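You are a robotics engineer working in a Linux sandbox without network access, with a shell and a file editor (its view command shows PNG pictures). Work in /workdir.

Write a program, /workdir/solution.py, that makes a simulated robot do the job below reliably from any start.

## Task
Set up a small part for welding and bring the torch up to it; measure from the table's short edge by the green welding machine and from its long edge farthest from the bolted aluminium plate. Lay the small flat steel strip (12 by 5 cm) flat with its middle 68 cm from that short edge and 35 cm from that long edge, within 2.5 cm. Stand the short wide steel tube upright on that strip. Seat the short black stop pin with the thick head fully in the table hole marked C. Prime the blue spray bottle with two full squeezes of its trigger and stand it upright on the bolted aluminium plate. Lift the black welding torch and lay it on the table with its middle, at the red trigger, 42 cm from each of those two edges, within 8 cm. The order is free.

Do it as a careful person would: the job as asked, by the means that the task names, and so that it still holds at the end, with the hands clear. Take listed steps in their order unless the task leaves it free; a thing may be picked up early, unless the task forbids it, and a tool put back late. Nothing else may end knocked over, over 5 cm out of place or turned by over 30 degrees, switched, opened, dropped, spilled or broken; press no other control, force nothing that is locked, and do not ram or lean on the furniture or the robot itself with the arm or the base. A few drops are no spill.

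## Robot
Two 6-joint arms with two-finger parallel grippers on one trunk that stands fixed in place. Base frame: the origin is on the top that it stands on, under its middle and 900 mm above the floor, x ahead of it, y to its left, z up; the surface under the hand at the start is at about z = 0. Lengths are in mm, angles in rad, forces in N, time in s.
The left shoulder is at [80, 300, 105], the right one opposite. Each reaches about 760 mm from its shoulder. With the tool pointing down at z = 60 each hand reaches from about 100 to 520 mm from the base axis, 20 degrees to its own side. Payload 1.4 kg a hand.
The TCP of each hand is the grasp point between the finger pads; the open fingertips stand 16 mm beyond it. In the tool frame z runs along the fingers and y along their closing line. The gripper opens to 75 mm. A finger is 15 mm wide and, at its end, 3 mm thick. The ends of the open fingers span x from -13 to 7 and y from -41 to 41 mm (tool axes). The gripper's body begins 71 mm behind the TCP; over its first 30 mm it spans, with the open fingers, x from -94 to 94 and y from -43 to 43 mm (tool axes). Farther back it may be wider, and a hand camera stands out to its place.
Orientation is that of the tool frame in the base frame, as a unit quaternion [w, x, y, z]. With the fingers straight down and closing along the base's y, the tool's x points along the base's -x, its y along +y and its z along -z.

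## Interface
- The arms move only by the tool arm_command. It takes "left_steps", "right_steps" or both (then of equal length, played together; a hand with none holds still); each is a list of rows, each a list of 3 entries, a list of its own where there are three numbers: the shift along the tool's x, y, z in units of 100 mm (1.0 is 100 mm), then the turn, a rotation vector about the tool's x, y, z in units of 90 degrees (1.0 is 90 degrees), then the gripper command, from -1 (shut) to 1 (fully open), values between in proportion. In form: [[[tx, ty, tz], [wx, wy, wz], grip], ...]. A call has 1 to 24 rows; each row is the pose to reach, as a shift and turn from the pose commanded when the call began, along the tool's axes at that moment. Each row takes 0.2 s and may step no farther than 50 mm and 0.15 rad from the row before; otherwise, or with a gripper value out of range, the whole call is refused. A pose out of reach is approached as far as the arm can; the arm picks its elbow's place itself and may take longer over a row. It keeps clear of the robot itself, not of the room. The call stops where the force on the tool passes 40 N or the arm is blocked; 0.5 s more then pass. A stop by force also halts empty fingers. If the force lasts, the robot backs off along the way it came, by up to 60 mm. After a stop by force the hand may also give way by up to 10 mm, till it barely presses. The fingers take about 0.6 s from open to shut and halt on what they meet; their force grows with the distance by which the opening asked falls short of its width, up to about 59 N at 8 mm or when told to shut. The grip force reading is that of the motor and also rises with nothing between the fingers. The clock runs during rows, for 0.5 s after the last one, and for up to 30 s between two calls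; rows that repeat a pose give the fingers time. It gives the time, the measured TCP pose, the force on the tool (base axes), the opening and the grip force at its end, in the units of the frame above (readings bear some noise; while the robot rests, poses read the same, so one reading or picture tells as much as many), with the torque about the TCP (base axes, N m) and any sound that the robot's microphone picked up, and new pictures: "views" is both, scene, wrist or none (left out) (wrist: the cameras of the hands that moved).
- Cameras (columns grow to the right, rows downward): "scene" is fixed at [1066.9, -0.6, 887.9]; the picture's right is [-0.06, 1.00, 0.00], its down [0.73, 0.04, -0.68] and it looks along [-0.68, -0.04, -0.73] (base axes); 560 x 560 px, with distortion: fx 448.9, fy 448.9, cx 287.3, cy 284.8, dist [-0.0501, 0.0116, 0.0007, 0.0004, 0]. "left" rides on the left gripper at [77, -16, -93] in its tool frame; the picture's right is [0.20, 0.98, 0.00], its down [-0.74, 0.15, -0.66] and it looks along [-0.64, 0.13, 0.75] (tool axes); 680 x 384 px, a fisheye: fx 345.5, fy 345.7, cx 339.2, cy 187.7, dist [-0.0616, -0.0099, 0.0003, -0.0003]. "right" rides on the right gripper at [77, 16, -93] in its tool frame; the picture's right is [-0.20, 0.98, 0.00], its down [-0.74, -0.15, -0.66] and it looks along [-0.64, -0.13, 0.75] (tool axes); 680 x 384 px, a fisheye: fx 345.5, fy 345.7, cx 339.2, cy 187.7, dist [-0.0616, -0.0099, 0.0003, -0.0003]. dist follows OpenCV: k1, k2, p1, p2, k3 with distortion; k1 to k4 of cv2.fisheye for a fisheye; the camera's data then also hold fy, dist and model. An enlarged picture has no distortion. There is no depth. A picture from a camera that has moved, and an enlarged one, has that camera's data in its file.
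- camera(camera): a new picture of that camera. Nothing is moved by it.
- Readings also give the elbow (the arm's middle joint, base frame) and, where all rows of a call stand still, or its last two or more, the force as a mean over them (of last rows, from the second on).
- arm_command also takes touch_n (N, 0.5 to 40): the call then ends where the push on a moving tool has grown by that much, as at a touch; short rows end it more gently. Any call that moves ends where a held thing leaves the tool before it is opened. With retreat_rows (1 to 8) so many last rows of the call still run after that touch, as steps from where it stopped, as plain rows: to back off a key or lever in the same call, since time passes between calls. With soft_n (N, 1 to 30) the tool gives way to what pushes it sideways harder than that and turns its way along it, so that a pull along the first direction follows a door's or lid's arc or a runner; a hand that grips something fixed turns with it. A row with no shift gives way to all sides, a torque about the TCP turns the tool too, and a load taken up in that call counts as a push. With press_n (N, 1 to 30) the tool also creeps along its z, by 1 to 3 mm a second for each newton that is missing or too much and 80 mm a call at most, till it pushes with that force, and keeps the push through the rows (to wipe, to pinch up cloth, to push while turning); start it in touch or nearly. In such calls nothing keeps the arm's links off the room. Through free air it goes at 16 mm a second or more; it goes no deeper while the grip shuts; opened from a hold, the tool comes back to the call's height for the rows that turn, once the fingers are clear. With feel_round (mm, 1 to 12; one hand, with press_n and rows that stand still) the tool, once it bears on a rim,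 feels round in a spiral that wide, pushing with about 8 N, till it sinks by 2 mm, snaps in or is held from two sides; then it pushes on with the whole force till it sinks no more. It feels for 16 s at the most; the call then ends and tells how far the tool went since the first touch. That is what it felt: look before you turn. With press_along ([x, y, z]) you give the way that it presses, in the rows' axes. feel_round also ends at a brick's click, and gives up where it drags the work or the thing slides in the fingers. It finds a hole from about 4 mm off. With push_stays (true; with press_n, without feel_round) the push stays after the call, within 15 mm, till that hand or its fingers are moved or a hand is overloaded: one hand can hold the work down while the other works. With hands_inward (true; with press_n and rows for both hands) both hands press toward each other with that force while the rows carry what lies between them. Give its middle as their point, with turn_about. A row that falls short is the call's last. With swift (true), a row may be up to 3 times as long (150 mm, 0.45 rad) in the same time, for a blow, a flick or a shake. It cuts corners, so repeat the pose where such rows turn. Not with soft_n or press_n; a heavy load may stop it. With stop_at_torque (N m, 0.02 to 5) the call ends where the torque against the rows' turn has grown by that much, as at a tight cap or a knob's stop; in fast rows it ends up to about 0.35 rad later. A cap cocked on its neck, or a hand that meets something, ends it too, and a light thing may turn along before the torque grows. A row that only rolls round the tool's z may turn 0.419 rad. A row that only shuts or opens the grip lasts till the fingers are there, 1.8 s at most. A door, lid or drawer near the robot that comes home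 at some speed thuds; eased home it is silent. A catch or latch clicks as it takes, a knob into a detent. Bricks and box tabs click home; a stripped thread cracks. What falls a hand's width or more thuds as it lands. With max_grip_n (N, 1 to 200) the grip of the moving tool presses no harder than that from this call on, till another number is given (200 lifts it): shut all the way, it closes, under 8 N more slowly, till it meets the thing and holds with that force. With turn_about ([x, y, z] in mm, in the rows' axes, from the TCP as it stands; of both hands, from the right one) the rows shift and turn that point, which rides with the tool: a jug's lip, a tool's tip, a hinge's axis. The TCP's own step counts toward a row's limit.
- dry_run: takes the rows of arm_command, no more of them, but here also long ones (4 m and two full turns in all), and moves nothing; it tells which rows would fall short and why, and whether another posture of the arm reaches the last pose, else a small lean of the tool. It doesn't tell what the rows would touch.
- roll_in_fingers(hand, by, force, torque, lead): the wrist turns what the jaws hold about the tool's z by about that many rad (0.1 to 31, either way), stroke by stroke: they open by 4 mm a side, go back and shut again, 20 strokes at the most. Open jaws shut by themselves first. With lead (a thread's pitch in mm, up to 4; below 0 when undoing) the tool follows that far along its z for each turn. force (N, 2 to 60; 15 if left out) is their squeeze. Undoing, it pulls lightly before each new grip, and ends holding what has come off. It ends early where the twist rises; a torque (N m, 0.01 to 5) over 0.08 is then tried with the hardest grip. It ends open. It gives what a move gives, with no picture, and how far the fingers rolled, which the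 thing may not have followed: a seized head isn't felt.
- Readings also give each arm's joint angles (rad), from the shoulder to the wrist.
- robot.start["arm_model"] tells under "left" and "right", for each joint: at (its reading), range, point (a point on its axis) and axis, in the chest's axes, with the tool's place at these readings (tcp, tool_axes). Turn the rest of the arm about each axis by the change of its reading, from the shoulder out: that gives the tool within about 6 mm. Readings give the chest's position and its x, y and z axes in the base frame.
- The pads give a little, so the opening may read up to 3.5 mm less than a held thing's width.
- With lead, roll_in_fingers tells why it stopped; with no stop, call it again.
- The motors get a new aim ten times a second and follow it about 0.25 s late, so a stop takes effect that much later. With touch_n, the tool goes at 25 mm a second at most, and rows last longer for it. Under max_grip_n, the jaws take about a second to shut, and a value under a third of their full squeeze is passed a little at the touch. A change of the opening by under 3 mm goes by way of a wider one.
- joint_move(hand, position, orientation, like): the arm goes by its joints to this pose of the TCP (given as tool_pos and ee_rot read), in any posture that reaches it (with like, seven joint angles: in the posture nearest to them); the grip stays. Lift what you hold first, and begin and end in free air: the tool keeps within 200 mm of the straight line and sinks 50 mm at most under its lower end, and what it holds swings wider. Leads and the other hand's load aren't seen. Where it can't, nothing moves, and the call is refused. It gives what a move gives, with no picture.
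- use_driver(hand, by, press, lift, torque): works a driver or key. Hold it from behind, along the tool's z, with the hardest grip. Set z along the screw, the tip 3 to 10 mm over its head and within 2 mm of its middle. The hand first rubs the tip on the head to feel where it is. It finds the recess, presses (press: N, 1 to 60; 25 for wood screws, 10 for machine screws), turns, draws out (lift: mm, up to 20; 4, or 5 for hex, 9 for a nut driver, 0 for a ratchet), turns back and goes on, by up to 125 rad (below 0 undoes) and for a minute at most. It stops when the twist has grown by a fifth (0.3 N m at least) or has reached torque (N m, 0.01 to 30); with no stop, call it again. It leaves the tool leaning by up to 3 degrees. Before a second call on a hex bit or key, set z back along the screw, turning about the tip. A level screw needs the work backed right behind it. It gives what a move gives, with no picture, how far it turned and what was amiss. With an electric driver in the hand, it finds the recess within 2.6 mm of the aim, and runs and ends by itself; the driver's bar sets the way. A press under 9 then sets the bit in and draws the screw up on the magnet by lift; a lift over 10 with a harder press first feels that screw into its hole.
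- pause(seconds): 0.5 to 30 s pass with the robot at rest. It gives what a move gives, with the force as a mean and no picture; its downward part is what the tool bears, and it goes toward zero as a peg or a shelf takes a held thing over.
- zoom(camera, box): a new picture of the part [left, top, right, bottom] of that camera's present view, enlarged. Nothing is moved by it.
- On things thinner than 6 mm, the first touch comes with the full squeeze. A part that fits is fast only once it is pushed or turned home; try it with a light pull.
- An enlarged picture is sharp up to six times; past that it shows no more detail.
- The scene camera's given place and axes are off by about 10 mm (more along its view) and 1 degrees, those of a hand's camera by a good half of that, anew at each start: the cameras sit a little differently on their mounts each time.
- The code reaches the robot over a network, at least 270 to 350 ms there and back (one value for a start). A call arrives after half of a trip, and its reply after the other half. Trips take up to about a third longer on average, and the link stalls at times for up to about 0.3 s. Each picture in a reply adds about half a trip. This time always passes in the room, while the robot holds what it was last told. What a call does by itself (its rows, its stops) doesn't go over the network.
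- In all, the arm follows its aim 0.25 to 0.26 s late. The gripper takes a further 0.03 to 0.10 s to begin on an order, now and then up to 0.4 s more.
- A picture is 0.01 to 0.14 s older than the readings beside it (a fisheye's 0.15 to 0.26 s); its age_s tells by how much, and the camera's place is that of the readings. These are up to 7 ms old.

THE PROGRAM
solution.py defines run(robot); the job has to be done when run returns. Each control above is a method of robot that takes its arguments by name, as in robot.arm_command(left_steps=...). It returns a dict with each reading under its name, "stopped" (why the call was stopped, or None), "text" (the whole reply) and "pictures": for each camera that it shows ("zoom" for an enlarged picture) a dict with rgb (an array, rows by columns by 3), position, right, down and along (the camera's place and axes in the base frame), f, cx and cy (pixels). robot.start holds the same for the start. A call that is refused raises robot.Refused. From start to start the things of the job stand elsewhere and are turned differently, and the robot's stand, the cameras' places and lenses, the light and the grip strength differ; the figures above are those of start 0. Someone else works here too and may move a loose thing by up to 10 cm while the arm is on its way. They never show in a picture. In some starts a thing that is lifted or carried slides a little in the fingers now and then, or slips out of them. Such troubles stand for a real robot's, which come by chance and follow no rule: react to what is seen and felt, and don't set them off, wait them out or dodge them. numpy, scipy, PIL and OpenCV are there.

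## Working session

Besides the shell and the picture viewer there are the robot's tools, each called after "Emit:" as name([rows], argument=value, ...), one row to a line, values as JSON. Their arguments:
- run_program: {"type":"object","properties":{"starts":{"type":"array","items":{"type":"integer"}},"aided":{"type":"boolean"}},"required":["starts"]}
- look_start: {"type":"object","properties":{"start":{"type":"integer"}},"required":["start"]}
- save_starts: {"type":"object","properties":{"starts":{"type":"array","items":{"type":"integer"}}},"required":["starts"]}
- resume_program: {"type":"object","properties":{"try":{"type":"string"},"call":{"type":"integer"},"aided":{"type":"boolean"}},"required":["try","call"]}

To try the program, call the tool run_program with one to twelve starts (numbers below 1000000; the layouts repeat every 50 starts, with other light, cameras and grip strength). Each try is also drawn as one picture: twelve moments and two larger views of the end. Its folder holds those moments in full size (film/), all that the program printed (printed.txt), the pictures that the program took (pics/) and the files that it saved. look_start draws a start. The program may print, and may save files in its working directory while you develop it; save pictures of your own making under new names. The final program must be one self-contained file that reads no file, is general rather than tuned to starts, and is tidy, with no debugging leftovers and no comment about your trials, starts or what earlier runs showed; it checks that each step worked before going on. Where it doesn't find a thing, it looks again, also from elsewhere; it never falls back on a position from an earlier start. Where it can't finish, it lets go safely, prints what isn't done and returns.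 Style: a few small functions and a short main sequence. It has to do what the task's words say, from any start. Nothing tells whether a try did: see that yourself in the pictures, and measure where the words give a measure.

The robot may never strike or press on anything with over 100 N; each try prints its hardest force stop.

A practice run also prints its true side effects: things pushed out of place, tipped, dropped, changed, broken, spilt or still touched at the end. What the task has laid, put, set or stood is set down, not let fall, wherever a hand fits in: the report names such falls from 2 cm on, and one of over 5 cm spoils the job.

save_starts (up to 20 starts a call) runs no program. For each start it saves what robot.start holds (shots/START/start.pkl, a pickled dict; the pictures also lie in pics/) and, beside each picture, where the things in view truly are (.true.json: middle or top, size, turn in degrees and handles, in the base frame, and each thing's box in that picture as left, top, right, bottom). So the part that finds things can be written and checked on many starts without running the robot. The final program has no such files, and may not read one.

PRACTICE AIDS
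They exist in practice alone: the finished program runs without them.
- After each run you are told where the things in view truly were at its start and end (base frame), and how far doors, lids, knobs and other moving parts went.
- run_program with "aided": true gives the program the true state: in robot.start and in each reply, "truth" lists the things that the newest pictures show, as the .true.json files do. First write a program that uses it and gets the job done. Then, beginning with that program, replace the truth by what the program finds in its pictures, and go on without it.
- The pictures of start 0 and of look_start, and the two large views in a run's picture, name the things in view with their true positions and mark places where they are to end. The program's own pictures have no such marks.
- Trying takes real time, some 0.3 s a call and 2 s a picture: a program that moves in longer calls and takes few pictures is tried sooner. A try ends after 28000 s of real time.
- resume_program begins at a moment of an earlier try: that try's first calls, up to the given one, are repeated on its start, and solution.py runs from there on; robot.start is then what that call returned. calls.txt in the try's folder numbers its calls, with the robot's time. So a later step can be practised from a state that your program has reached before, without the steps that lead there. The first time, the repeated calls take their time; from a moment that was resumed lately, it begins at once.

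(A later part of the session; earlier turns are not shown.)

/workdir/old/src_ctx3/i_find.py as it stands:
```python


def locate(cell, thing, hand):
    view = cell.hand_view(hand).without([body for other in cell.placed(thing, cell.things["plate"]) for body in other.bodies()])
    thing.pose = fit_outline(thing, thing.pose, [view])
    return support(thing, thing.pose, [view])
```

```bash
cd /workdir && cat src/f_hand.py src/g_cell.py src/h_plan.py
```

```text
# ---------------------------------------------------------------- one arm

class Failed(Exception):
    """A step did not work out."""


# How far an arm may differ from its readings: its foot, its joints' zeros, their sag, its camera's seat.
ARM_SPREADS = np.r_[[18] * 3, [0.05] * 6, [0.008] * 6, [0.5] * 3, [0.006] * 3]
# Where a hand looks from: its place from the arm's foot (y outward), heading and lean.
# The first is for the room beyond the table's end, and it rests at the last.
LOOKOUTS = [(120, 130, 200, 1.2, 0.5), (135, -50, 145, -1.0, 0.15), (205, -120, 180, -0.5, 0.6), (165, 20, 145, 0.0, 0.1)]


class Hand:
    """An arm with its gripper and camera. It learns its own errors from each picture that it registers."""

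    def __init__(self, robot, name, origin):
        self.robot, self.name, self.side = robot, name, 1 if name == "left" else -1
        self.foot = origin + FOOT * (1, self.side, 1)
        self.lookouts = [tools_at([self.foot + (x, y * self.side, z)], [heading * self.side], [lean])[0]
                         for x, y, z, heading, lean in LOOKOUTS]
        self.errors, self.sightings, self.open_views = np.zeros(len(ARM_SPREADS)), [], []
        self.asked, self.clicks, self.resting = WIDE_OPEN, 0, False
        self.load = self.grip = self.hold = None
        self.note(robot.start)
        first = View(robot.start["pictures"][name])
        self.told_mount = self.mount = inv(self.read) @ first.told
        self.learn(first)

    def note(self, reply):
        self.read = pose(reply[self.name + "_tool_pos"],
                         Rotation.from_quat(np.roll(reply[self.name + "_ee_rot"], -1)).as_matrix())
        self.joints = joints_for(pose(-FOOT * (1, self.side, 1)) @ self.read)
        self.opening = reply[self.name + "_opening"]
        self.clicks += "click" in str(reply.get("heard"))

    def holds(self):
        return self.load is not None and self.opening > self.grip.width - 8

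    def held(self):
        """The pose of the load."""
        return self.tool() @ self.hold

    def true_links(self, joints, errors):
        bent = joints + errors[3:9] + errors[9:15] * gravity_torques(links(joints))
        return pose(self.foot + errors[:3]) @ links(bent)

    def tool(self):
        """The true pose of the tool."""
        return self.true_links(self.joints, self.errors)[5]

    def joints_at(self, tools):
        """What the joints read when the tool truly is at these poses."""
        bent = joints_for(pose(-self.foot - self.errors[:3]) @ tools)
        return bent - self.errors[3:9] - self.errors[9:15] * gravity_torques(links(bent))

    def eased(self, tools):
        """The poses, leaned a little outward where the wrist can't bend far enough for them."""
        for _ in range(2):
            joints = self.joints_at(tools)
            lean = np.clip(joints[..., 3] + 0.03 - JOINT_HIGH[3], 0, 0.2) / 1.3
            axis = turn(joints[..., :1] * JOINT_AXES[0]) @ JOINT_AXES[3]
            tools = nudged(tools, np.concatenate([0 * axis, -lean[..., None] * axis], -1))
        return tools

    def learn(self, view):
        """Give the view its true pose, from the holes where they show, and improve the arm's model by it."""
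        if self.opening > WIDE_OPEN - 1 and len(self.open_views) < 8:
            self.open_views.append(view)
            self.mount = fit_mount(self.open_views, self.told_mount)
        view.pose = self.tool() @ nudged(self.mount, self.errors[15:])
        if len(register(view, *((3, 20) if len(self.sightings) > 3 else (7.5, 55)))):
            self.sightings.append((self.joints, view.pose, 6 * view.doubt))
            self.calibrate()
            view.pose = self.tool() @ nudged(self.mount, self.errors[15:])
        return view

    def calibrate(self):
        """Fit the arm's errors to the sightings, above all to the latest and to those from postures like the present one."""
        joints, cameras, doubts = (np.array(column) for column in zip(*self.sightings))
        age = np.arange(len(joints), 0, -1)
        noise = ((1 + 10 * length(joints - self.joints)) * age ** 0.3)[:, None] * np.repeat([0.2, 0.0008], 3)
        weights = inv(np.linalg.cholesky(doubts + np.eye(6) * noise[:, None] ** 2))

        def misses(amounts):
            errors = amounts * ARM_SPREADS
            expected = self.true_links(joints, errors)[:, 5] @ nudged(self.mount, errors[15:])
            return np.r_[(weights @ gap(expected, cameras)[..., None]).ravel(), amounts]

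        self.errors = least_squares(misses, self.errors / ARM_SPREADS, loss="soft_l1", f_scale=2).x * ARM_SPREADS

    def look(self):
        return self.learn(View(self.robot.camera(camera=self.name)["pictures"][self.name]))

    def rows(self, tools):
        """The argument of a call that leads through these true poses."""
        steps = inv(links(self.joints)[5]) @ links(self.joints_at(self.eased(tools)))[:, 5]
        grip = 2 * self.asked / WIDE_OPEN - 1
        return {self.name + "_steps": [[(step[:3, 3] / 100).tolist(), (turn_of(step[:3, :3]) * 2 / np.pi).tolist(), grip]
                                       for step in steps]}

    def reaches(self, tools):
        """Whether the robot, which keeps clear of itself, would go through these poses once it has got to the first."""
        text = self.robot.dry_run(**self.rows(np.r_[tools[:1], tools]))["text"]
        return "fall short" not in text or "fall short: row 1 (" in text

    def play(self, tools, **options):
        """Send one call through these true poses, and tell why it stopped early, if it did."""
        reply = self.robot.arm_command(**self.rows(tools), **options)
        self.note(reply)
        self.resting = False
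        return reply["stopped"] or any("out of reach" in key for key in reply)

    def move(self, goal, pace=30.0, **options):
        """Go straight to a pose, by up to pace (mm) a row, easing in and out."""
        while True:
            change = gap(self.tool(), goal)
            rows = int(1.6 * max(length(change[:3]), 300 * length(change[3:])) / pace) + 1
            shares = (1 - np.cos(np.linspace(0, np.pi, rows + 1)[1:25])) / 2
            stopped = self.play(between(self.tool(), goal, shares), **options)
            if stopped or rows <= 24:
                return stopped

    def settle(self, goal, within=1.0):
        """Correct for the joints' give until the tool stands at the pose."""
        for _ in range(4):
            change = gap(self.tool(), self.eased(goal))
            if max(length(change[:3]), 100 * length(change[3:])) < within:
                return
            if self.move(goal):
                raise Failed(f"the {self.name} hand can't get to where it should")

    def set_grip(self, opening):
        self.asked = float(np.clip(opening, 0, WIDE_OPEN))
        self.play(self.tool()[None])

    def press(self, force, rows):
        """Creep down until the tool pushes with this force."""
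        tool = self.tool()
        self.play(np.array([tool] * rows), press_n=force, press_along=(-tool[2, :3]).tolist())

    def balls(self):
        """Balls that fill the whole arm as it stands."""
        frames = self.true_links(self.joints, self.errors)
        hand, (arm, radii) = hand_balls(self.side, self.opening), arm_balls(frames)
        upper = np.linspace(frames[0, :3, 3], frames[1, :3, 3], 5)
        centres = np.r_[carry(frames[5], hand[:, :3]), arm, upper, at_height(upper[:1], 40)]
        return centres, np.r_[hand[:, 3], radii, [52] * 6]

    def bodies(self):
        """Convex sets of points that cover the arm, for leaving it out of pictures."""
        centres, radii = self.balls()
        ball = unit(np.array([way for way in product((-1, 0, 1), repeat=3) if any(way)], float))
        arm = [centre + 1.25 * radius * ball for centre, radius in zip(centres, radii) if radius > 12]
        return arm + self.fingers() + [self.foot + FOOT_PLATE * list(product((-1, 1), (-1, 1), (0, 1)))]

    def fingers(self):
        return [carry(self.tool(), finger) for finger in fingers(self.opening, 1.5)]


# ---------------------------------------------------------------- the cell and its cameras

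# The two far corners of the table, from its middle, hold other tools; the arms keep out of them.
NO_GO = [block(-5, 460, 220, 0, 260) + (0, 505, 0),
         block(105, 460, 250, 0, 135) - (0, 485, 0), block(160, 460, 140, 0, 260) - (0, 540, 0)]


class Cell:
    """The robot's hands, the scene camera and what is known of the table."""

    def __init__(self, robot):
        self.robot, self.things = robot, make_things()
        self.scene = View(robot.start["pictures"]["scene"])
        nodes = register(self.scene, most_shift=60)
        self.holes, self.seen = find_table(self.scene, nodes)
        shift, ahead = gap(self.scene.told, self.scene.pose)[:3], self.scene.pose[:3, 2]
        self.origin = shift - ahead * shift[2] / ahead[2]
        self.hands = [Hand(robot, name, self.origin) for name in ("right", "left")]
        self.no_go = Thing("the corners where other tools are kept", [(box, ANY) for box in NO_GO])
        self.no_go.pose = pose(self.holes.mean((0, 1)))
        self.hole_c, self.welder_side, self.squeezes = None, None, 0
        self.random = np.random.default_rng(0)

    def measurable(self):
        """Whether the landmarks that the job is measured from have been found."""
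        return self.welder_side is not None and self.things["plate"].pose is not None

    def other(self, hand):
        return self.hands[hand is self.hands[0]]

    def placed(self, *spared):
        """The things whose places are known and that no hand holds."""
        spared += tuple(hand.load for hand in self.hands)
        return [thing for thing in self.things.values() if thing.pose is not None and thing not in spared]

    def scene_view(self, centre, half):
        """An enlarged picture from the scene camera of what lies within half (mm) of a point."""
        size = half * self.scene.focus[0] / self.scene.local(centre)[2]
        box = np.r_[self.scene.project(centre) - size, self.scene.project(centre) + size]
        box = np.clip(box, 0, np.tile(self.scene.log.shape[1::-1], 2)).round().astype(int)
        view = View(self.robot.zoom(camera="scene", box=box.tolist())["pictures"]["zoom"])
        view.pose = self.scene.pose
        return view.without(self.hands[0].bodies() + self.hands[1].bodies())

    def hand_view(self, hand):
        view = hand.look()
        return view.without(hand.fingers() + self.other(hand).bodies())


# ---------------------------------------------------------------- planning

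BACK, NEAR, LIFT, HOVER, ROOM = 66.0, 38.0, 40.0, 30.0, 20.0
WRIST_GIVE = 0.3


def margins(cell, hand, tools, opening, spared=(), under_way=False):
    """How far (mm) the arm keeps from things, from the robot and from the joints' ends at each pose.

    Under way, its load and the table count too.
    """
    room, tools = joint_room(hand.joints_at(tools), WRIST_GIVE), hand.eased(tools)
    frames = hand.true_links(hand.joints_at(tools), hand.errors)
    balls = hand_balls(hand.side, opening)
    if hand.load and under_way:
        balls = np.r_[balls, np.pad(carry(hand.hold, hand.load.skin), ((0, 0), (0, 1)))]
    own, (arm, arm_radii) = carry(tools, balls[:, :3]), arm_balls(frames)
    centres, radii = np.concatenate([own, arm], -2), np.r_[balls[:, 3], arm_radii]
    gaps = [thing.distance(centres) for thing in cell.placed(*spared) + [cell.no_go]]
    gaps.append(to_segment(centres, cell.origin, cell.origin + (0, 0, 900)) - 45)
    heights = (centres[..., 2] - radii).min(-1)
    limits = [(np.min(gaps, 0) - radii).min(-1), room,
              heights - 15 if under_way else np.where(heights > -0.5, ROOM, heights)]
    shoulder, elbow = frames[..., 0, :3, 3], frames[..., 1, :3, 3]
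    for start, end in ((shoulder, elbow), (shoulder, at_height(shoulder, 0))):
        limits.append((to_segment(own, start, end) - balls[:, 3]).min(-1) - 40)
    limits.append((length(np.maximum(abs(own - hand.foot) - FOOT_PLATE, 0)) - balls[:, 3]).min(-1) - 15)
    others, other_radii = cell.other(hand).balls()
    big, others, other_radii = radii > 14, others[other_radii > 14], other_radii[other_radii > 14]
    apart = length(centres[..., big, None, :] - others) - radii[big, None] - other_radii
    return np.min(limits + [apart.min((-1, -2)) - 30], 0)


def work_margins(cell, hand, tools, opening, spared=()):
    """The margins for coming up to these poses along the fingers and for rising from them."""
    near = [margins(cell, hand, backed(tools, back), opening, spared) for back in (0, BACK / 3, BACK * 2 / 3, BACK)]
    return np.min(near + [joint_room(hand.joints_at(raised(tools, LIFT)), WRIST_GIVE)], 0)


def way_through(start, stops):
    """Poses close together along straight legs."""
    legs = zip([start, *stops], stops)
    return np.concatenate([between(a, b, np.linspace(0, 1, 2 + int(extent(a, b) / 18))) for a, b in legs])


def extent(start, end):
    """How far the parts of a hand move between two poses."""
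    change = gap(start, end)
    return length(change[..., :3]) + 120 * length(change[..., 3:])


def route(cell, hand, goal):
    """Stops on a short way to the goal that keeps clear of everything."""
    start, random = hand.tool(), cell.random
    tilt = 0 if hand.load else 0.35

    def clear(tools):
        return margins(cell, hand, tools, hand.opening, under_way=True)

    def stops_near(share):
        changes = random.normal(size=(250, 6)) * (60, 60, 45, tilt, tilt, 0.5) * random.uniform(0.2, 2, (250, 1))
        stops = nudged(between(start, goal, [share]), changes + (0, 0, 25, 0, 0, 0))
        return stops[clear(stops) > ROOM]

    def ways():
        yield [goal]
        detours = [[stop, goal] for stop in stops_near(0.5)]
        detours += [[one, two, goal] for one, two in zip(stops_near(0.1), stops_near(0.9))]
        yield from sorted(detours, key=lambda way: extent(np.array([start, *way[:-1]]), np.array(way)).sum())

    best, ends = (-np.inf, None), clear(np.array([start, goal]))
    for way in ways():
        tools = way_through(start, way)
        needed = np.minimum(ends[0] + extent(start, tools) / 6, ends[1] + extent(tools, goal) / 6).clip(None, ROOM + 1) - 1
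        margin = clear(tools)
        if (margin >= needed).all():
            return way
        best = max(best, ((margin - np.minimum(needed, 6)).min(), way), key=lambda entry: entry[0])
    if best[0] < 0:
        raise Failed(f"no free way for the {hand.name} hand")
    return best[1]


def leave_corner(cell, hand):
    """A hand that stands right beside the other tools first moves straight inward."""
    (centres, radii), inward = hand.balls(), pose((0, -60 * hand.side, 0)) @ hand.tool()
    if (cell.no_go.distance(centres) < radii).any() and margins(cell, hand, inward[None], hand.opening)[0] > 0:
        hand.move(inward, 15)


def travel(cell, hand, goal):
    leave_corner(cell, hand)
    for stop in route(cell, hand, goal):
        if hand.move(stop, 25 if hand.load else 40):
            raise Failed(f"the {hand.name} hand was stopped on its way")


def vantage(cell, hand, lookout):
    """A pose with room for the hand near the lookout, another one each time; None if there is none."""
    spreads = np.linspace(0.3, 2.5, 60)[:, None] * (20, 20, 8, 0, 0, 0.2)
    tools = nudged(lookout, cell.random.normal(size=spreads.shape) * spreads)
    return next(iter(tools[margins(cell, hand, tools, hand.opening, under_way=True) > 12]), None)


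def visit(cell, hand, lookout):
    """Go to a lookout; tells whether there was room."""
    tool = vantage(cell, hand, lookout)
    if tool is not None:
        travel(cell, hand, tool)
    return tool is not None


def rest(cell, *hands):
    for hand in hands or cell.hands:
        hand.resting = hand.resting or visit(cell, hand, hand.lookouts[-1])


def worth(hand, tools, margin):
    """How good these poses are to work in: roomy, with the joints far from their ends."""
    room = joint_room(hand.joints_at(tools))
    return np.where((margin > 3) & (room > 7), np.minimum(margin, ROOM) + np.minimum(room - 70, 0) / 10, -np.inf)


def room_at(cell, thing, ends):
    """How far the thing would be from the others, but for those that it rests on, in each of these poses."""
    points = carry(ends, thing.skin)
    others = [other for other in cell.placed(thing) if other.top() > points[..., 2].min() + 1]
    return np.min([other.distance(points).min(-1) for other in others] + [np.full(len(ends), 999)], 0)


def end_worths(cell, hand, thing, tool, opening, ends):
    """How well each of the ends suits a hand that holds the thing with this tool pose on it."""
    puts = ends @ tool
    margin = np.minimum(work_margins(cell, hand, puts, opening, (thing,)), room_at(cell, thing, ends) - 4)
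    return worth(hand, puts, margin) - extent(thing.pose @ tool, puts) / 100


def choose_grip(cell, thing, ends):
    """The hand, the grip and the tool pose on the thing with the most room for moving it to one of the ends, or None."""
    options = []
    for hand, grip in product(cell.hands, thing.grips):
        tools = grip.tools[joint_room(hand.joints_at(thing.pose @ grip.skew @ grip.tools)) > 7]
        if len(tools):
            picks = thing.pose @ grip.skew @ tools
            merit = worth(hand, picks, work_margins(cell, hand, picks, grip.opening)) - grip.cost
            merit -= extent(hand.tool(), picks) / 100
            options += [(merit[k], hand, grip, tools[k]) for k in np.nonzero(np.isfinite(merit))[0]]
    best = -np.inf, None
    for merit, hand, grip, tool in sorted(options, key=lambda option: -option[0]):
        if merit + ROOM > best[0]:
            total = merit + end_worths(cell, hand, thing, tool, grip.opening, ends).max()
            pick = thing.pose @ grip.skew @ tool
            if total > best[0] and hand.reaches(np.array([backed(pick, back) for back in (BACK, NEAR, -3)])):
                best = total, (hand, grip, tool)
    return best[1]
```

```bash
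cd /workdir && cat src/i_find.py src/j_handle.py
```

```text
# ---------------------------------------------------------------- keeping track of the things

SURE, LEAST = 0.6, 0.45
# What the hands can reach, from the robot's origin: as a rectangle, and as squares (middle, half size) to enlarge.
WORK_AREA = np.array([(110, -480), (560, 330)])
OVERVIEW = [((320, -220, 50), 230), ((340, 130, 20), 210), ((590, -30, 30), 240)]
TALL, LOW = ("bottle", "pendant"), ("torch", "pin", "strip", "tube")


def ground(cell, thing, frame):
    """The height of what lies under the middle of the thing in this pose."""
    below = at_height(carry(frame, thing.middle), 3)[None]
    return max([0.0] + [other.top() for other in cell.placed(thing) if other.flat and other.distance(below)[0] < 0])


def unhidden(cell, thing, views):
    bodies = [body for other in cell.placed(thing) if not other.flat for body in other.bodies()]
    return [view.without(bodies) for view in views]


def search(cell, thing, views, area, rests):
    """The support and the pose of the best match for the thing within a rectangle."""
    guesses = [raised(guess, ground(cell, thing, guess)) for guess in likely_places(thing, views, *area, rests, 8)]
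    frames = [fit_outline(thing, guess, views, reaches=(8 + 6 * (thing.radius > 150), 8, 5, 3, 2)) for guess in guesses]
    return max([(0.0, None)] + [(support(thing, frame, views), frame) for frame in frames], key=lambda entry: entry[0])


def spot(cell, thing, views, everywhere=False):
    """Find the thing in the views: where it was, else round about, standing or toppled. Tells whether it was found."""
    views, best, corners = unhidden(cell, thing, views), (0.0, None), []
    if thing.pose is not None:
        frame = fit_outline(thing, thing.pose, views)
        best = support(thing, frame, views) + 0.05, frame
        corners += [thing.place()[:2] - 190, thing.place()[:2] + 190]
    if everywhere or thing.pose is None:
        corners += list(cell.origin[:2] + WORK_AREA)
    for rests in (thing.rests[:1], thing.rests[1:]):
        if rests and best[0] < SURE:
            best = max(best, search(cell, thing, views, (np.min(corners, 0), np.max(corners, 0)), rests), key=lambda entry: entry[0])
    if best[0] >= LEAST:
        thing.pose = best[1]
    return best[0] >= LEAST


def locate(cell, thing, hand):
    """Look at the thing from the hand and from the scene camera; gives how far it is from where it was thought to be."""
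    expected = thing.pose
    if not spot(cell, thing, [cell.hand_view(hand), cell.scene_view(thing.place(), thing.radius + 110)]):
        raise Failed(f"the {thing.name} is not where it was")
    return differs(thing, expected, thing.pose)


def fit_held(thing, tool, hold, views):
    """The pose of a load on the tool: about as it was taken, unless it clearly has slid or swung in the fingers."""
    in_tool_axes = np.kron(np.eye(2), tool[:3, :3].T)

    def fitted(change, free):
        pivot = nudged(tool, change @ in_tool_axes)
        frame = fit_outline(thing, pivot @ hold, views, np.diag(free) @ in_tool_axes, pivot, (5, 3, 2, 2))
        return support(thing, frame, views), inv(tool) @ frame

    still = fitted(np.zeros(6), (2, 1.5, 0.02, 1e-4, 1e-4, 0.02))
    slides = [fitted((x, 0, z, 0, swing, 0), (3, 1.5, 3, 1e-3, 0.08, 0.02))
              for x, z, swing in product((0, 8, -8), (0, 8), (0, 0.2, -0.2)) if still[0] < SURE + 0.15]
    return max([(still[0] + 0.12, still[1]), (LEAST, hold)] + slides, key=lambda entry: entry[0])[1]


def locate_held(cell, hand):
    """See how the load sits in the fingers now; gives the pictures."""
    thing = hand.load
    if not hand.holds():
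        raise Failed(f"the {thing.name} slipped out")
    views = [cell.hand_view(hand), cell.scene_view(carry(hand.held(), thing.middle), thing.radius + 70)]
    hand.hold = fit_held(thing, hand.tool(), hand.hold, unhidden(cell, thing, views))
    return [view.without([carry(hand.held(), points) for points in thing.solids]) for view in views]


def find_hole_c(cell, views):
    """The big hole within reach that is marked C, or None while the mark doesn't show."""
    holes = cell.holes[np.round(cell.holes.sum(2) / PITCH) % 2 == 0]
    holes = holes[(np.clip(holes[:, :2], *(cell.origin[:2] + WORK_AREA)) == holes[:, :2]).all(1)]
    scores = [max(marked_c(view, hole) for view in views) for hole in holes]
    return holes[np.argmax(scores)] if max(scores) > 0.7 else None


def green_share(view):
    """The share of the picture that is green against its own whites."""
    colours = cv2.GaussianBlur(view.log, (0, 0), 2)[view.cover == view.cover.max()]
    white = np.median(colours[colours.sum(1) >= np.percentile(colours.sum(1), 75)], 0)
    red, green, blue = (colours - white).T
    return np.mean((green > red + 0.02) & (green > blue + 0.05) & (colours.mean(1) > np.log(40)))


def find_welder(cell):
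    """The side (1 is left) on which the green machine stands beyond the table, or None if the pictures don't tell."""
    green = {}
    for hand in cell.hands:
        if visit(cell, hand, hand.lookouts[0]):
            green[hand.side] = green_share(*unhidden(cell, None, [cell.hand_view(hand)]))
        rest(cell, hand)
    return next((side for side in green if green[side] > 0.002 + 3 * green.get(-side, 0)), None)


def survey(cell):
    """Look over the table from the scene camera and from both hands, and find all that is on it."""
    things = cell.things
    for _ in range(1 if all(hand.resting for hand in cell.hands) else 2):
        views = [cell.scene_view(cell.origin + middle, half) for middle, half in OVERVIEW]
        views += [cell.hand_view(hand) for hand in cell.hands]
        for name in TALL:
            spot(cell, things[name], views, True)
        rest(cell)
    for hand in cell.hands:
        views += [cell.hand_view(hand) for lookout in hand.lookouts[1:-1] if visit(cell, hand, lookout)]
        rest(cell, hand)
    if things["plate"].pose is None:
        things["plate"].pose = find_plate(things["plate"], unhidden(cell, things["plate"], views), cell.holes, cell.seen)
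    for name in TALL + LOW:
        if not spot(cell, things[name], views, True):
            things[name].pose = None
    if cell.hole_c is None:
        cell.hole_c = find_hole_c(cell, unhidden(cell, things["plate"], views))
    if cell.welder_side is None:
        cell.welder_side = find_welder(cell)


def measured(cell, from_short, from_long):
    """The point at these distances from the short edge by the welding machine and the long edge far from the plate."""
    middle, half = cell.holes.mean((0, 1)), np.array(TABLE_HOLES) * PITCH / 2
    sides = np.sign(middle[0] - cell.things["plate"].place()[0]), cell.welder_side
    return middle + (*(sides * (half - (from_long, from_short))), 0)


# ---------------------------------------------------------------- handling

STRIP_PLACE, TORCH_PLACE = (680, 350), (420, 420)


def holes_in_view(cell, hand, tool):
    """How many open holes the hand's camera would have near it in its picture from this pose."""
    lens, holes = copy(hand.open_views[0]), cell.holes[cell.seen]
    lens.pose = tool @ hand.mount
    lens = lens.without([carry(tool, finger) for finger in fingers(hand.opening, 1.5)])
    return np.sum(lens.shows(lens.project(holes), holes) & (length(lens.local(holes)) < 3 * lens.pose[2, 3]))


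def learn_near(cell, hand, goal):
    """A level hand's camera sees no holes: learn the arm's errors near such a goal with the hand rolled on its side."""
    tools = np.array([raised(backed(goal, back), rise) @ pose(axes=turn((0, 0, roll)))
                      for back, rise, roll in product((30, 70, 120), (40, 0, -40), (-1.75, -1.5, 1.5, 1.75))])
    tools = tools[margins(cell, hand, tools, hand.opening, under_way=True) > 12]
    if goal[2, 2] > -0.6 and len(tools):
        travel(cell, hand, min(tools, key=lambda tool: extent(goal, tool) - 8 * min(holes_in_view(cell, hand, tool), 35)))
        cell.hand_view(hand)


def reach_for(cell, thing, hand, tool, opening):
    """Bring the open fingers round the thing, looking at it on the way; backs out and gives False if it has moved."""
    rest(cell, cell.other(hand))
    learn_near(cell, hand, backed(thing.pose @ tool, BACK))
    travel(cell, hand, backed(thing.pose @ tool, BACK))
    entry = hand.tool()
    for back, leeway in ((NEAR, 12), (0, 8), (0, 5)):
        if locate(cell, thing, hand) > leeway:
            break
        if hand.asked != opening:
            hand.set_grip(opening)
        goal = backed(thing.pose @ tool, back)
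        if extent(hand.tool(), goal) > 10 and all(hand.move(backed(goal, 1), touch_n=12) for _ in range(2)):
            break
        hand.settle(goal, 1.3)
    else:
        return True
    withdraw(hand, entry)
    return False


def withdraw(hand, goal=None):
    hand.move(backed(hand.tool(), BACK) if goal is None else goal, 20)
    hand.set_grip(WIDE_OPEN)


def pick_up(cell, thing, ends):
    """Grip the thing in a way that also suits one of the ends, first making room if need be; gives the hand."""
    for _ in range(5):
        choice = choose_grip(cell, thing, ends)
        if choice is None:
            make_room(cell, thing, ends)
        elif reach_for(cell, thing, choice[0], choice[1].skew @ choice[2], choice[1].opening):
            return take_hold(thing, *choice)
    raise Failed(f"no hand got to the {thing.name}")


def take_hold(thing, hand, grip, tool):
    hand.set_grip(0)
    if not -5 < hand.opening - grip.width < 2.5:
        raise Failed(f"the fingers missed the {thing.name}")
    offset = carry(inv(hand.tool()), (thing.pose @ grip.skew @ tool)[:3, 3])
    hand.load, hand.grip, hand.hold = thing, grip, pose(offset * (1, 0, 1)) @ inv(tool)
    return hand


def lift(cell, hand, height=LIFT):
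    """Raise the load straight up to this height above what it stood on."""
    bottom = carry(hand.held(), hand.load.points)[:, 2].min() - ground(cell, hand.load, hand.held())
    if bottom < height - 10:
        hand.move(raised(hand.tool(), height - bottom), 15)
        locate_held(cell, hand)
        hand.load.was_lifted = True


def set_down(cell, hand, end):
    hand.settle(raised(end, 7 if hand.tool()[2, 2] < -0.7 else 14) @ inv(hand.hold), 1.5)
    hand.press(7, 10)
    if hand.held()[2, 3] > end[2, 3] + 6:
        raise Failed(f"something is in the way under the {hand.load.name}")


def let_go(hand, height):
    """Open the fingers from a load that stands at this height, and draw them back."""
    thing, frame = hand.load, hand.held()
    thing.pose, hand.load = upright(*frame[:2, 3], height, yaw_of(frame)), None
    hand.set_grip(hand.grip.opening)
    withdraw(hand)


def put_down(cell, hand, ends, lower=set_down):
    """Carry the load to the end that suits its hold best, see that the place is as it was, and leave it there."""
    thing = hand.load
    lift(cell, hand)
    merits = end_worths(cell, hand, thing, inv(hand.hold), hand.grip.opening, raised(ends, 3))
    if merits.max() == -np.inf:
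        raise Failed(f"the {thing.name} can't be put down as it is held")
    end = ends[merits.argmax()]
    travel(cell, hand, raised(end, HOVER - min(end[2, 3], 0)) @ inv(hand.hold))
    views = locate_held(cell, hand)
    for other in cell.placed(cell.things["plate"]):
        if other.distance(end[None, :3, 3])[0] < 30:
            spot(cell, other, views)
    if room_at(cell, thing, end[None])[0] < 2 or abs(ground(cell, thing, end) - max(end[2, 3], 0)) > 1:
        raise Failed(f"the place for the {thing.name} has changed")
    lower(cell, hand, end)
    let_go(hand, end[2, 3])
    locate(cell, thing, hand)


def move_thing(cell, thing, ends, lower=set_down):
    put_down(cell, pick_up(cell, thing, ends), ends, lower)


def spun(place):
    return np.array([upright(*place, yaw) for yaw in ALL_ROUND])


def parking(cell, thing):
    """Poses on free spots of the table near the thing, out of the way of the job."""
    spots = cell.holes.reshape(-1, 3) + (PITCH / 2, PITCH / 2, 0)
    spots = spots[(abs(spots - cell.origin - (290, 0, 0)) < (150, 330, 1)).all(1)]
    for place, clear in ((measured(cell, *STRIP_PLACE), 130), (cell.hole_c, 80)):
        spots = spots if place is None else spots[length(spots - place) > clear]
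    room = room_at(cell, thing, pose(spots) @ upright(0, 0, 0, yaw_of(thing.pose)))
    costs = length(spots - thing.place()) - 10 * np.minimum(room, 70)
    return np.concatenate([spun(spot)[::2] for spot in spots[np.argsort(costs)[:6]]])


def make_room(cell, thing, ends):
    """Move aside what keeps the hands from the thing or from its place; if nothing does, move the thing to where there is more room."""
    loose = [other for other in cell.placed(thing) if other.name in ("tube", "pin", "strip")]
    for other in sorted(loose, key=lambda other: other.radius):
        frame, other.pose = other.pose, None
        helps = choose_grip(cell, thing, ends)
        other.pose = frame
        if helps and choose_grip(cell, other, parking(cell, other)):
            return move_thing(cell, other, parking(cell, other))
    if not choose_grip(cell, thing, parking(cell, thing)):
        raise Failed(f"no hand can move the {thing.name} from where it is")
    return move_thing(cell, thing, parking(cell, thing))


def make_safe(cell):
    """After a mishap: set down what a hand still holds, and get the fingers clear."""
    for hand in cell.hands:
        if hand.holds():
            with suppress(Failed, cell.robot.Refused):
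                put_down(cell, hand, parking(cell, hand.load))
        if hand.holds():
            hand.press(5, 24)
            let_go(hand, ground(cell, hand.load, hand.held()))
        elif not hand.resting:
            if hand.load:
                hand.load.pose, hand.load = upright(*hand.held()[:2, 3], 0, yaw_of(hand.held())), None
            if hand.asked == 0:
                hand.set_grip(hand.opening + 20)
            withdraw(hand)
```

```bash
cd /workdir && cat src/k_steps.py src/l_run.py src/x_debug.py src/y_run.py; cat off.py
```

```text
# ---------------------------------------------------------------- the steps of the job

SQUEEZES = backed(tools_at([(15.5, 0, 150)], ACROSS, (1.45, 1.55)), 5)
TRIGGER_OUT, TRIGGER_IN = 63.0, 51.0
PIN_DEPTH = 22.0
PECKS = np.r_[np.zeros((2, 2)), circle(1.7, 6), circle(3.3, 10)]
TORCH_TRIGGER, TORCH_TAIL = (58, -20, 0), (-230, 0, 0)


def best_squeeze(cell, frame):
    """The worth, the hand and the tool pose of the best way to squeeze the trigger of the bottle in this pose."""
    tools, bottle = frame @ SQUEEZES, cell.things["bottle"]
    merits = np.array([worth(hand, tools, work_margins(cell, hand, tools, WIDE_OPEN, (bottle,))) for hand in cell.hands])
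    h, k = np.unravel_index(merits.argmax(), merits.shape)
    return merits.max(), cell.hands[h], SQUEEZES[k]


def squeeze(hand, frame, tool):
    """Work the trigger once, with the hand following so that the bottle stays; tells whether the pump was heard."""
    clicks = hand.clicks
    for opening in (TRIGGER_OUT + 2, 0, TRIGGER_OUT + 2, WIDE_OPEN):
        hand.asked = opening
        shift = (np.clip(opening, TRIGGER_IN, TRIGGER_OUT) - TRIGGER_OUT) / 2
        hand.play(np.array([frame @ pose((shift, 0, 0)) @ tool] * 4))
    return hand.clicks > clicks


def seat(cell, hand, end):
    """Try the pin's tip on the hole, and round about it, until it sinks; then press it home."""
    for count, shift in enumerate(PECKS):
        above = pose((*shift, PIN_DEPTH + 5)) @ end
        hand.settle(above @ inv(hand.hold), 0.7)
        if count % 6 < 2:
            locate_held(cell, hand)
            hand.settle(above @ inv(hand.hold), 0.7)
        hand.press(6, 7)
        if hand.held()[2, 3] < -6:
            break
    else:
        raise Failed("the pin did not find its hole")
    hand.press(15, 10)
    if hand.held()[2, 3] > 2.5 - PIN_DEPTH:
        locate_held(cell, hand)
    if hand.held()[2, 3] > 2.5 - PIN_DEPTH:
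        raise Failed("the pin did not go home")


def stand_bottle(cell, bottle):
    middle = cell.things["plate"].place()
    ends = spun(at_height(middle + 15 * unit(cell.hands[0].foot - middle), cell.things["plate"].top()))
    merits = np.array([best_squeeze(cell, end)[0] for end in ends])
    move_thing(cell, bottle, ends[merits >= merits.max() - 3])


def prime_bottle(cell, bottle):
    if not bottle_stands(cell, bottle) or best_squeeze(cell, bottle.pose)[0] < 8:
        stand_bottle(cell, bottle)
        rest(cell)
    for _ in range(3):
        merit, hand, tool = best_squeeze(cell, bottle.pose)
        if merit > 0 and reach_for(cell, bottle, hand, tool, WIDE_OPEN):
            break
    else:
        raise Failed("no hand got to the trigger")
    while cell.squeezes < 2 and squeeze(hand, bottle.pose, tool):
        cell.squeezes += 1
        locate(cell, bottle, hand)
        hand.settle(bottle.pose @ tool, 1.3)
    withdraw(hand)
    locate(cell, bottle, hand)


def lay_strip(cell, strip):
    tube = cell.things["tube"]
    if tube.pose is not None and ground(cell, tube, tube.pose) > 0 and strip.distance(tube.place()[None])[0] < 25:
        move_thing(cell, tube, parking(cell, tube))
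    move_thing(cell, strip, spun(measured(cell, *STRIP_PLACE)))


def stand_tube(cell, tube):
    strip = cell.things["strip"]
    if not strip_lies(cell, strip):
        raise Failed("the strip is not in its place")
    move_thing(cell, tube, spun(at_height(strip.place(), strip.top())))


def seat_pin(cell, pin):
    if cell.hole_c is None:
        survey(cell)
    if cell.hole_c is None or pin.pose is None:
        raise Failed("hole C or the pin is not to be seen")
    move_thing(cell, pin, spun(at_height(cell.hole_c, -PIN_DEPTH)), seat)


def lay_torch(cell, torch):
    """Swing the torch about its stiff cable, so that the cable lies much as it did and doesn't pull it away."""
    place = measured(cell, *TORCH_PLACE)
    yaw = bearing(place - carry(torch.pose, TORCH_TAIL)) - bearing(np.subtract(TORCH_TRIGGER, TORCH_TAIL))
    ends = np.array([upright(*place, yaw + swing) for swing in (0, -0.05, 0.05)]) @ inv(pose(TORCH_TRIGGER))
    hand = pick_up(cell, torch, ends)
    lift(cell, hand, 60)
    put_down(cell, hand, ends)


def bottle_stands(cell, bottle):
    plate = cell.things["plate"]
    return bottle.stands() and abs(bottle.place() - plate.place())[:2].max() < 60


def bottle_primed(cell, _):
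    return cell.squeezes >= 2


def strip_lies(cell, strip):
    return strip.stands() and length(strip.pose[:3, 3] - measured(cell, *STRIP_PLACE)) < 14


def tube_stands(cell, tube):
    strip = cell.things["strip"]
    return tube.stands() and strip.stands() and (abs(carry(inv(strip.pose), tube.place())[:2]) < (35, 9)).all()


def pin_seated(cell, pin):
    return pin.stands() and cell.hole_c is not None and length(pin.pose[:3, 3] - at_height(cell.hole_c, -PIN_DEPTH)) < 4


def torch_lies(cell, torch):
    return torch.was_lifted and torch.stands() and length(carry(torch.pose, TORCH_TRIGGER) - measured(cell, *TORCH_PLACE)) < 50


Step = namedtuple("Step", "words thing work done")
STEPS = [Step("stand the bottle on the plate", "bottle", stand_bottle, bottle_stands),
         Step("prime the bottle", "bottle", prime_bottle, bottle_primed),
         Step("lay the strip in its place", "strip", lay_strip, strip_lies),
         Step("stand the tube on the strip", "tube", stand_tube, tube_stands),
         Step("seat the pin in hole C", "pin", seat_pin, pin_seated),
         Step("lay the torch in its place", "torch", lay_torch, torch_lies)]
MOST_TRIES, MOST_ROUNDS = 6, 14


def is_done(cell, step):
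    return cell.measurable() and step.done(cell, cell.things[step.thing])


def carry_out(cell, step):
    thing = cell.things[step.thing]
    if thing.pose is None or not cell.measurable():
        raise Failed(f"the {thing.name} or its place is not to be seen")
    step.work(cell, thing)
    rest(cell)
    if not is_done(cell, step):
        raise Failed(f"the try to {step.words} did not work out")


def run(robot):
    cell, tries = Cell(robot), Counter()
    for _ in range(MOST_ROUNDS):
        try:
            survey(cell)
            steps = [step for step in STEPS if not is_done(cell, step) and tries[step] < MOST_TRIES]
            if not steps:
                break
            for step in steps:
                tries[step] += 1
                carry_out(cell, step)
        except (Failed, robot.Refused) as trouble:
            print("Looking again:", trouble)
            make_safe(cell)
    for step in STEPS:
        print("Done:" if is_done(cell, step) else "NOT done:", step.words)


# ================= development only
import pickle, time, traceback, functools
np.set_printoptions(precision=1, suppress=True, linewidth=200)
NAMES = dict(strip='steel coupon', tube='tube offcut', pin='short stop pin', bottle='anti-spatter spray', torch='welding torch', pendant='control pendant', plate='aluminium adapter plate')
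class D: truth = {}; fresh = {}; n = 0; log = []; last = None; cell = None; G = np.eye(4); t = 0; where = []
def gd(a, b):
    g = gap(a, b); return np.r_[g[:3], np.degrees(g[3:])]
def watch(robot):
    def take(r):
        D.fresh = {t['name']: t for t in r.get('truth') or []}; D.truth.update(D.fresh); D.last = r; D.t = r.get('t', D.t)
    take(robot.start)
    for name in ('arm_command', 'camera', 'zoom', 'pause', 'dry_run'):
        def call(_f=getattr(robot, name), _name=name, **kw):
            r = _f(**kw); D.n += 1; take(r)
            for c, p in (r.get('pictures') or {}).items(): p['call'] = D.n
            if _name == 'dry_run' and 'short' in r['text']: print('   #%d dry:' % D.n, r['text'][:130])
            if _name == 'arm_command':
                if r['stopped'] or any('out of reach' in k for k in r): print('   #%d stop:' % D.n, str(r['stopped'])[:70], [(k, r[k]) for k in r if 'reach' in k])
                for k in r:
                    if 'sound' in k or 'heard' in k or 'feel' in k or 'felt' in k: print('   #%d' % D.n, k, r[k])
            return r
        setattr(robot, name, call)
def true_pose(name):
    t = D.truth.get(NAMES[name])
    if not t: return None
    c = np.array(t.get('centre', t.get('top'))); yaw = np.radians(t['yaw'])
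    if name == 'strip': F = upright(c[0], c[1], c[2] - 3, yaw + np.pi / 2)
    if name == 'tube': F = upright(c[0], c[1], c[2] - 15)
    if name == 'pin': F = upright(c[0], c[1], c[2] - 32)
    if name == 'bottle': F = upright(c[0], c[1], c[2] - 112.5, yaw + np.pi) @ pose((-8.5, 0, 0))
    if name == 'torch': F = upright(c[0], c[1], c[2] - 17, yaw + np.radians(135)) @ upright(-64.4, 31.6, 0, -0.014)
    if name == 'pendant': F = upright(c[0] - 11, c[1], 0, yaw + np.pi / 2)
    if name == 'plate': F = upright(c[0] - 10, c[1] - 9, 0)
    return D.G @ F
def off(thing, frame=None):
    T = true_pose(thing.name); frame = thing.pose if frame is None else frame
    if T is None or frame is None: return 'no truth'
    y = (yaw_of(frame) - yaw_of(T) + thing.period / 2) % thing.period - thing.period / 2 if thing.period else 0
    return '%s yaw %.1f tilt %s%s' % (carry(frame, thing.middle) - carry(T, thing.middle), np.degrees(y), D.truth[NAMES[thing.name]].get('tilt'), '' if NAMES[thing.name] in D.fresh else ' (old)')
def anchor(cell):
    D.cell = cell
    if 'welding table' in D.truth:
        C = np.array([331.8, -187.4 + D.truth['welding table']['top'][1] + 10, 0])
        nodes = [PITCH * np.array([i, j, 0]) for i in range(-20, 20) for j in range(-20, 20) if (i + j) % 2 == 0]
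        D.G = pose(min(nodes, key=lambda n: length(n - C - cell.origin)) - C); D.dy = C[1] + 187.4
        print('origin error', cell.origin - D.G[:3, 3])
def after(owner, name, say):
    f = getattr(owner, name) if isinstance(owner, type) else owner[name]
    @functools.wraps(f)
    def g(*a, **k):
        D.where.append(name)
        try: r = f(*a, **k)
        finally: D.where.pop()
        say(r, *a, **k); return r
    setattr(owner, name, g) if isinstance(owner, type) else owner.__setitem__(name, g)
def keep(view, cell, *a):
    D.views = D.views[-3:] + [view]
    D.log.append(dict(call=D.n, where=list(D.where), pose=view.pose, cover=cv2.imencode('.png', view.cover.astype(np.uint16))[1], reg=view.doubt is not None, G=D.G, truth=dict(D.truth), fresh=list(D.fresh),
                      hand=getattr(a[0], 'name', None), origin=cell.origin, things={n: t.pose for n, t in cell.things.items()},
                      hands={h.name: dict(tool=h.tool(), opening=h.opening, load=h.load and h.load.name, hold=h.hold, n=len(h.sightings), errors=h.errors, joints=h.joints, foot=h.foot, mount=h.mount) for h in cell.hands}))
    pickle.dump(D.log, open('log.pkl', 'wb'))
after(Cell, 'hand_view', keep); after(Cell, 'scene_view', keep)
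def P(*a): print('#%d %.0fs' % (D.n, D.t), *a, flush=True)
def say_grip(r, cell, thing, ends):
    if r is None: return P('grip', thing.name, 'NONE')
    hand, grip, tool = r; T = thing.pose @ tool; z = T[:3, 2]; m = end_worths(cell, hand, thing, tool, grip.opening, ends); end = ends[m.argmax()]
    P('grip', thing.name, hand.name, 'w', grip.width, 'o', grip.opening, 'heading %.0f lean %.2f' % (np.degrees(yaw_of(T[:, [1, 0]]) - np.pi / 2), np.arccos(min(1, -z[2]))),
      'margin %.0f' % work_margins(cell, hand, (thing.pose @ grip.skew @ tool)[None], grip.opening)[0], 'end', carry(inv(D.G), end[:3, 3]), '%.0f worth %.0f' % (np.degrees(yaw_of(end)), m.max()))
def say_spot(r, cell, thing, views, *a):
    P(D.where[-1:], thing.name, 'found' if r else 'LOST', '' if thing.pose is None else '%.2f %s%s' % (support(thing, thing.pose, unhidden(cell, thing, views)), off(thing), '' if thing.stands() else ' LYING'), 'searched' * D.searched); D.searched = 0
def say_held(r, cell, hand):
    h = inv(hand.hold); P('held', hand.load.name, hand.opening, '%.2f' % support(hand.load, hand.held(), D.views[-2:]), off(hand.load, hand.held()), 'est tilt %.1f' % np.degrees(np.arccos(min(1, hand.held()[2, 2]))), 'tcp', h[:3, 3])
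def say_survey(r, cell):
    P('survey: plate', off(cell.things['plate']), 'C', None if cell.hole_c is None else carry(inv(D.G), cell.hole_c) - (331.8, -187.4 + D.dy, 0), 'welder', cell.welder_side,
      cell.measurable() and carry(inv(D.G), measured(cell, *STRIP_PLACE)) - (250, -80 + D.dy, 0), 'cpu %.0f' % time.process_time())
G_ = globals(); D.searched = 0; D.views = []; D.dy = 0
after(G_, 'choose_grip', say_grip)
after(G_, 'route', lambda r, *a: len(r) > 1 and P('route via', len(r) - 1))
after(G_, 'search', lambda *a: setattr(D, 'searched', 1))
after(G_, 'spot', say_spot); after(G_, 'locate_held', say_held); after(G_, 'survey', say_survey)
for n_ in ('locate', 'put_down', 'learn_near', 'find_welder'): after(G_, n_, lambda *a, **k: None)
after(G_, 'squeeze', lambda r, *a: P('squeeze', r))
after(Hand, 'press', lambda r, h, f, *a: P('pressed', f, h.load and carry(inv(D.G), h.held()[:3, 3]), D.last[h.name + '_contact_force']))
after(Hand, 'play', lambda r, h, *a, **k: h.asked == 0 and not h.load and P('shut', h.opening))
def say_look(v, h):
    if 'learn_near' in D.where: P('bearing', v.doubt is not None)
after(Hand, 'look', say_look); after(G_, 'green_share', lambda r, v: P('green %.4f' % r))
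after(Cell, '__init__', lambda r, cell, robot: anchor(cell))


MOST_ROUNDS = 5
real_run = run
def run(robot):
    watch(robot)
    try: real_run(robot)
    except Exception: traceback.print_exc()
    P('END cpu %.0f' % time.process_time()); print((' ' * 150 + '\n') * 40)
"""offline harness: a Cell without a robot"""
import glob,pickle,json,sys,time,io,contextlib
exec(''.join(open(f).read() for f in sorted(glob.glob('/workdir/src/[a-w]_*.py'))+['/workdir/src/x_debug.py']))
class Fake:
    def __init__(s,k):
        s.start=pickle.load(open(f'/workdir/shots/{k}/start.pkl','rb'))
        s.start['truth']=[t for c in ('left','right','scene') for t in json.load(open(f'/workdir/shots/{k}/pics/000_{c}.true.json'))['things']]
def quick_cell(k):
    """no vision: ideal arms, world = base frame shifted"""
    r=Fake(k); D.truth={t['name']:t for t in r.start['truth']}; D.dy=D.truth['welding table']['top'][1]+10; D.G=np.eye(4)
    D.truth.setdefault('control pendant', dict(centre=[231, -375 + D.dy, 33], yaw=-88))
    D.truth.setdefault('welding torch', dict(centre=[404, 88 + D.dy, 17], yaw=118))
    learn=Hand.learn; Hand.learn=lambda s,v:v
    c=Cell.__new__(Cell); c.robot=r; c.things=make_things(); c.origin=np.zeros(3); c.hands=[Hand(r,n,c.origin) for n in ('right','left')]; Hand.learn=learn
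    for n,t in c.things.items(): t.pose=true_pose(n)
    c.no_go=Thing('x',[(b,ANY) for b in NO_GO]); c.no_go.pose=pose((357,D.dy-10,0)); c.holes=grid_points(np.array([-74.6,600+D.dy-25.4-23*PITCH]),TABLE_HOLES); c.random=np.random.default_rng(0)
    return c
def put(h,T): h.joints=h.joints_at(T)
def quiet(f,*a):
    with contextlib.redirect_stdout(io.StringIO()): return f(*a)
from dv import load
from mont import mont
def load_log(run):
    log=pickle.load(open(f'/workdir/runs/{run}/log.pkl','rb'))
    pics=sorted([p for p in glob.glob(f'/workdir/runs/{run}/pics/*.png') if '/000_' not in p],key=lambda p:int(p.split('/')[-1].split('_')[0]))
    if len(pics)!=len(log): print('pics',len(pics),'log',len(log))
    for e,p in zip(log,pics): e['file']=p
    return log
def view_of(e,masked=True):
    p=load(e['file']); v=View(p); v.rgb=p['rgb']; v.pose=e['pose']
    if 'hidden' in e: v.centre=v.centre+.5
    if masked and 'hidden' in e: v.cover[np.unpackbits(e['hidden'])[:v.cover.size].reshape(v.cover.shape)>0]=0
    elif masked: v.cover=cv2.imdecode(e['cover'],-1).astype(np.float32)
    D.truth=e['truth']; D.G=e['G']; D.fresh=e['fresh']; return v
def canvas(v,k=1):
    im=np.uint8(255*(v.rgb/255)**.7)[:,:,::-1].copy(); m=v.cover<9000; im[m]=im[m]*.6+(60,0,60)
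    return cv2.resize(im,None,fx=k,fy=k,interpolation=cv2.INTER_CUBIC)
def draw(im,v,th,F,k=1,col=(0,255,0)):
    p,w,c=outline(v,th,F)[:3]; px,nr=edge_normals(v,carry(F,p),w@F[:3,:3].T)
    for a,n in zip(px,nr):
        if np.isfinite(a+n).all(): a=(a+.5)*k-.5; cv2.line(im,tuple((a*16).astype(int).tolist()),tuple(((a+n*2)*16).astype(int).tolist()),col,1,cv2.LINE_AA,4)
    return im
def label(im,t): cv2.putText(im,str(t),(5,22),0,.7,(0,255,255),2); return im
def replay_hand(c,log,name,upto,say=False):
    """rebuild a hand's calibration from the logged pictures (world frame)"""
    h=[k for k in c.hands if k.name==name][0]
    for x in log:
        if x['hand']==name and x['call']<=upto:
            v=view_of(x,False); h.mount=inv(x['hands'][name]['tool'])@x['pose']
            h.joints=joints_for(pose(-FOOT*(1,h.side,1))@v.told@inv(h.told_mount))
            n=len(register(v,3,20))
            if n: h.sightings.append((h.joints,v.pose,6*v.doubt)); h.calibrate()
            if say: print(x['call'],n,h.errors[:3],np.degrees(h.errors[3:15]))
    return h
```

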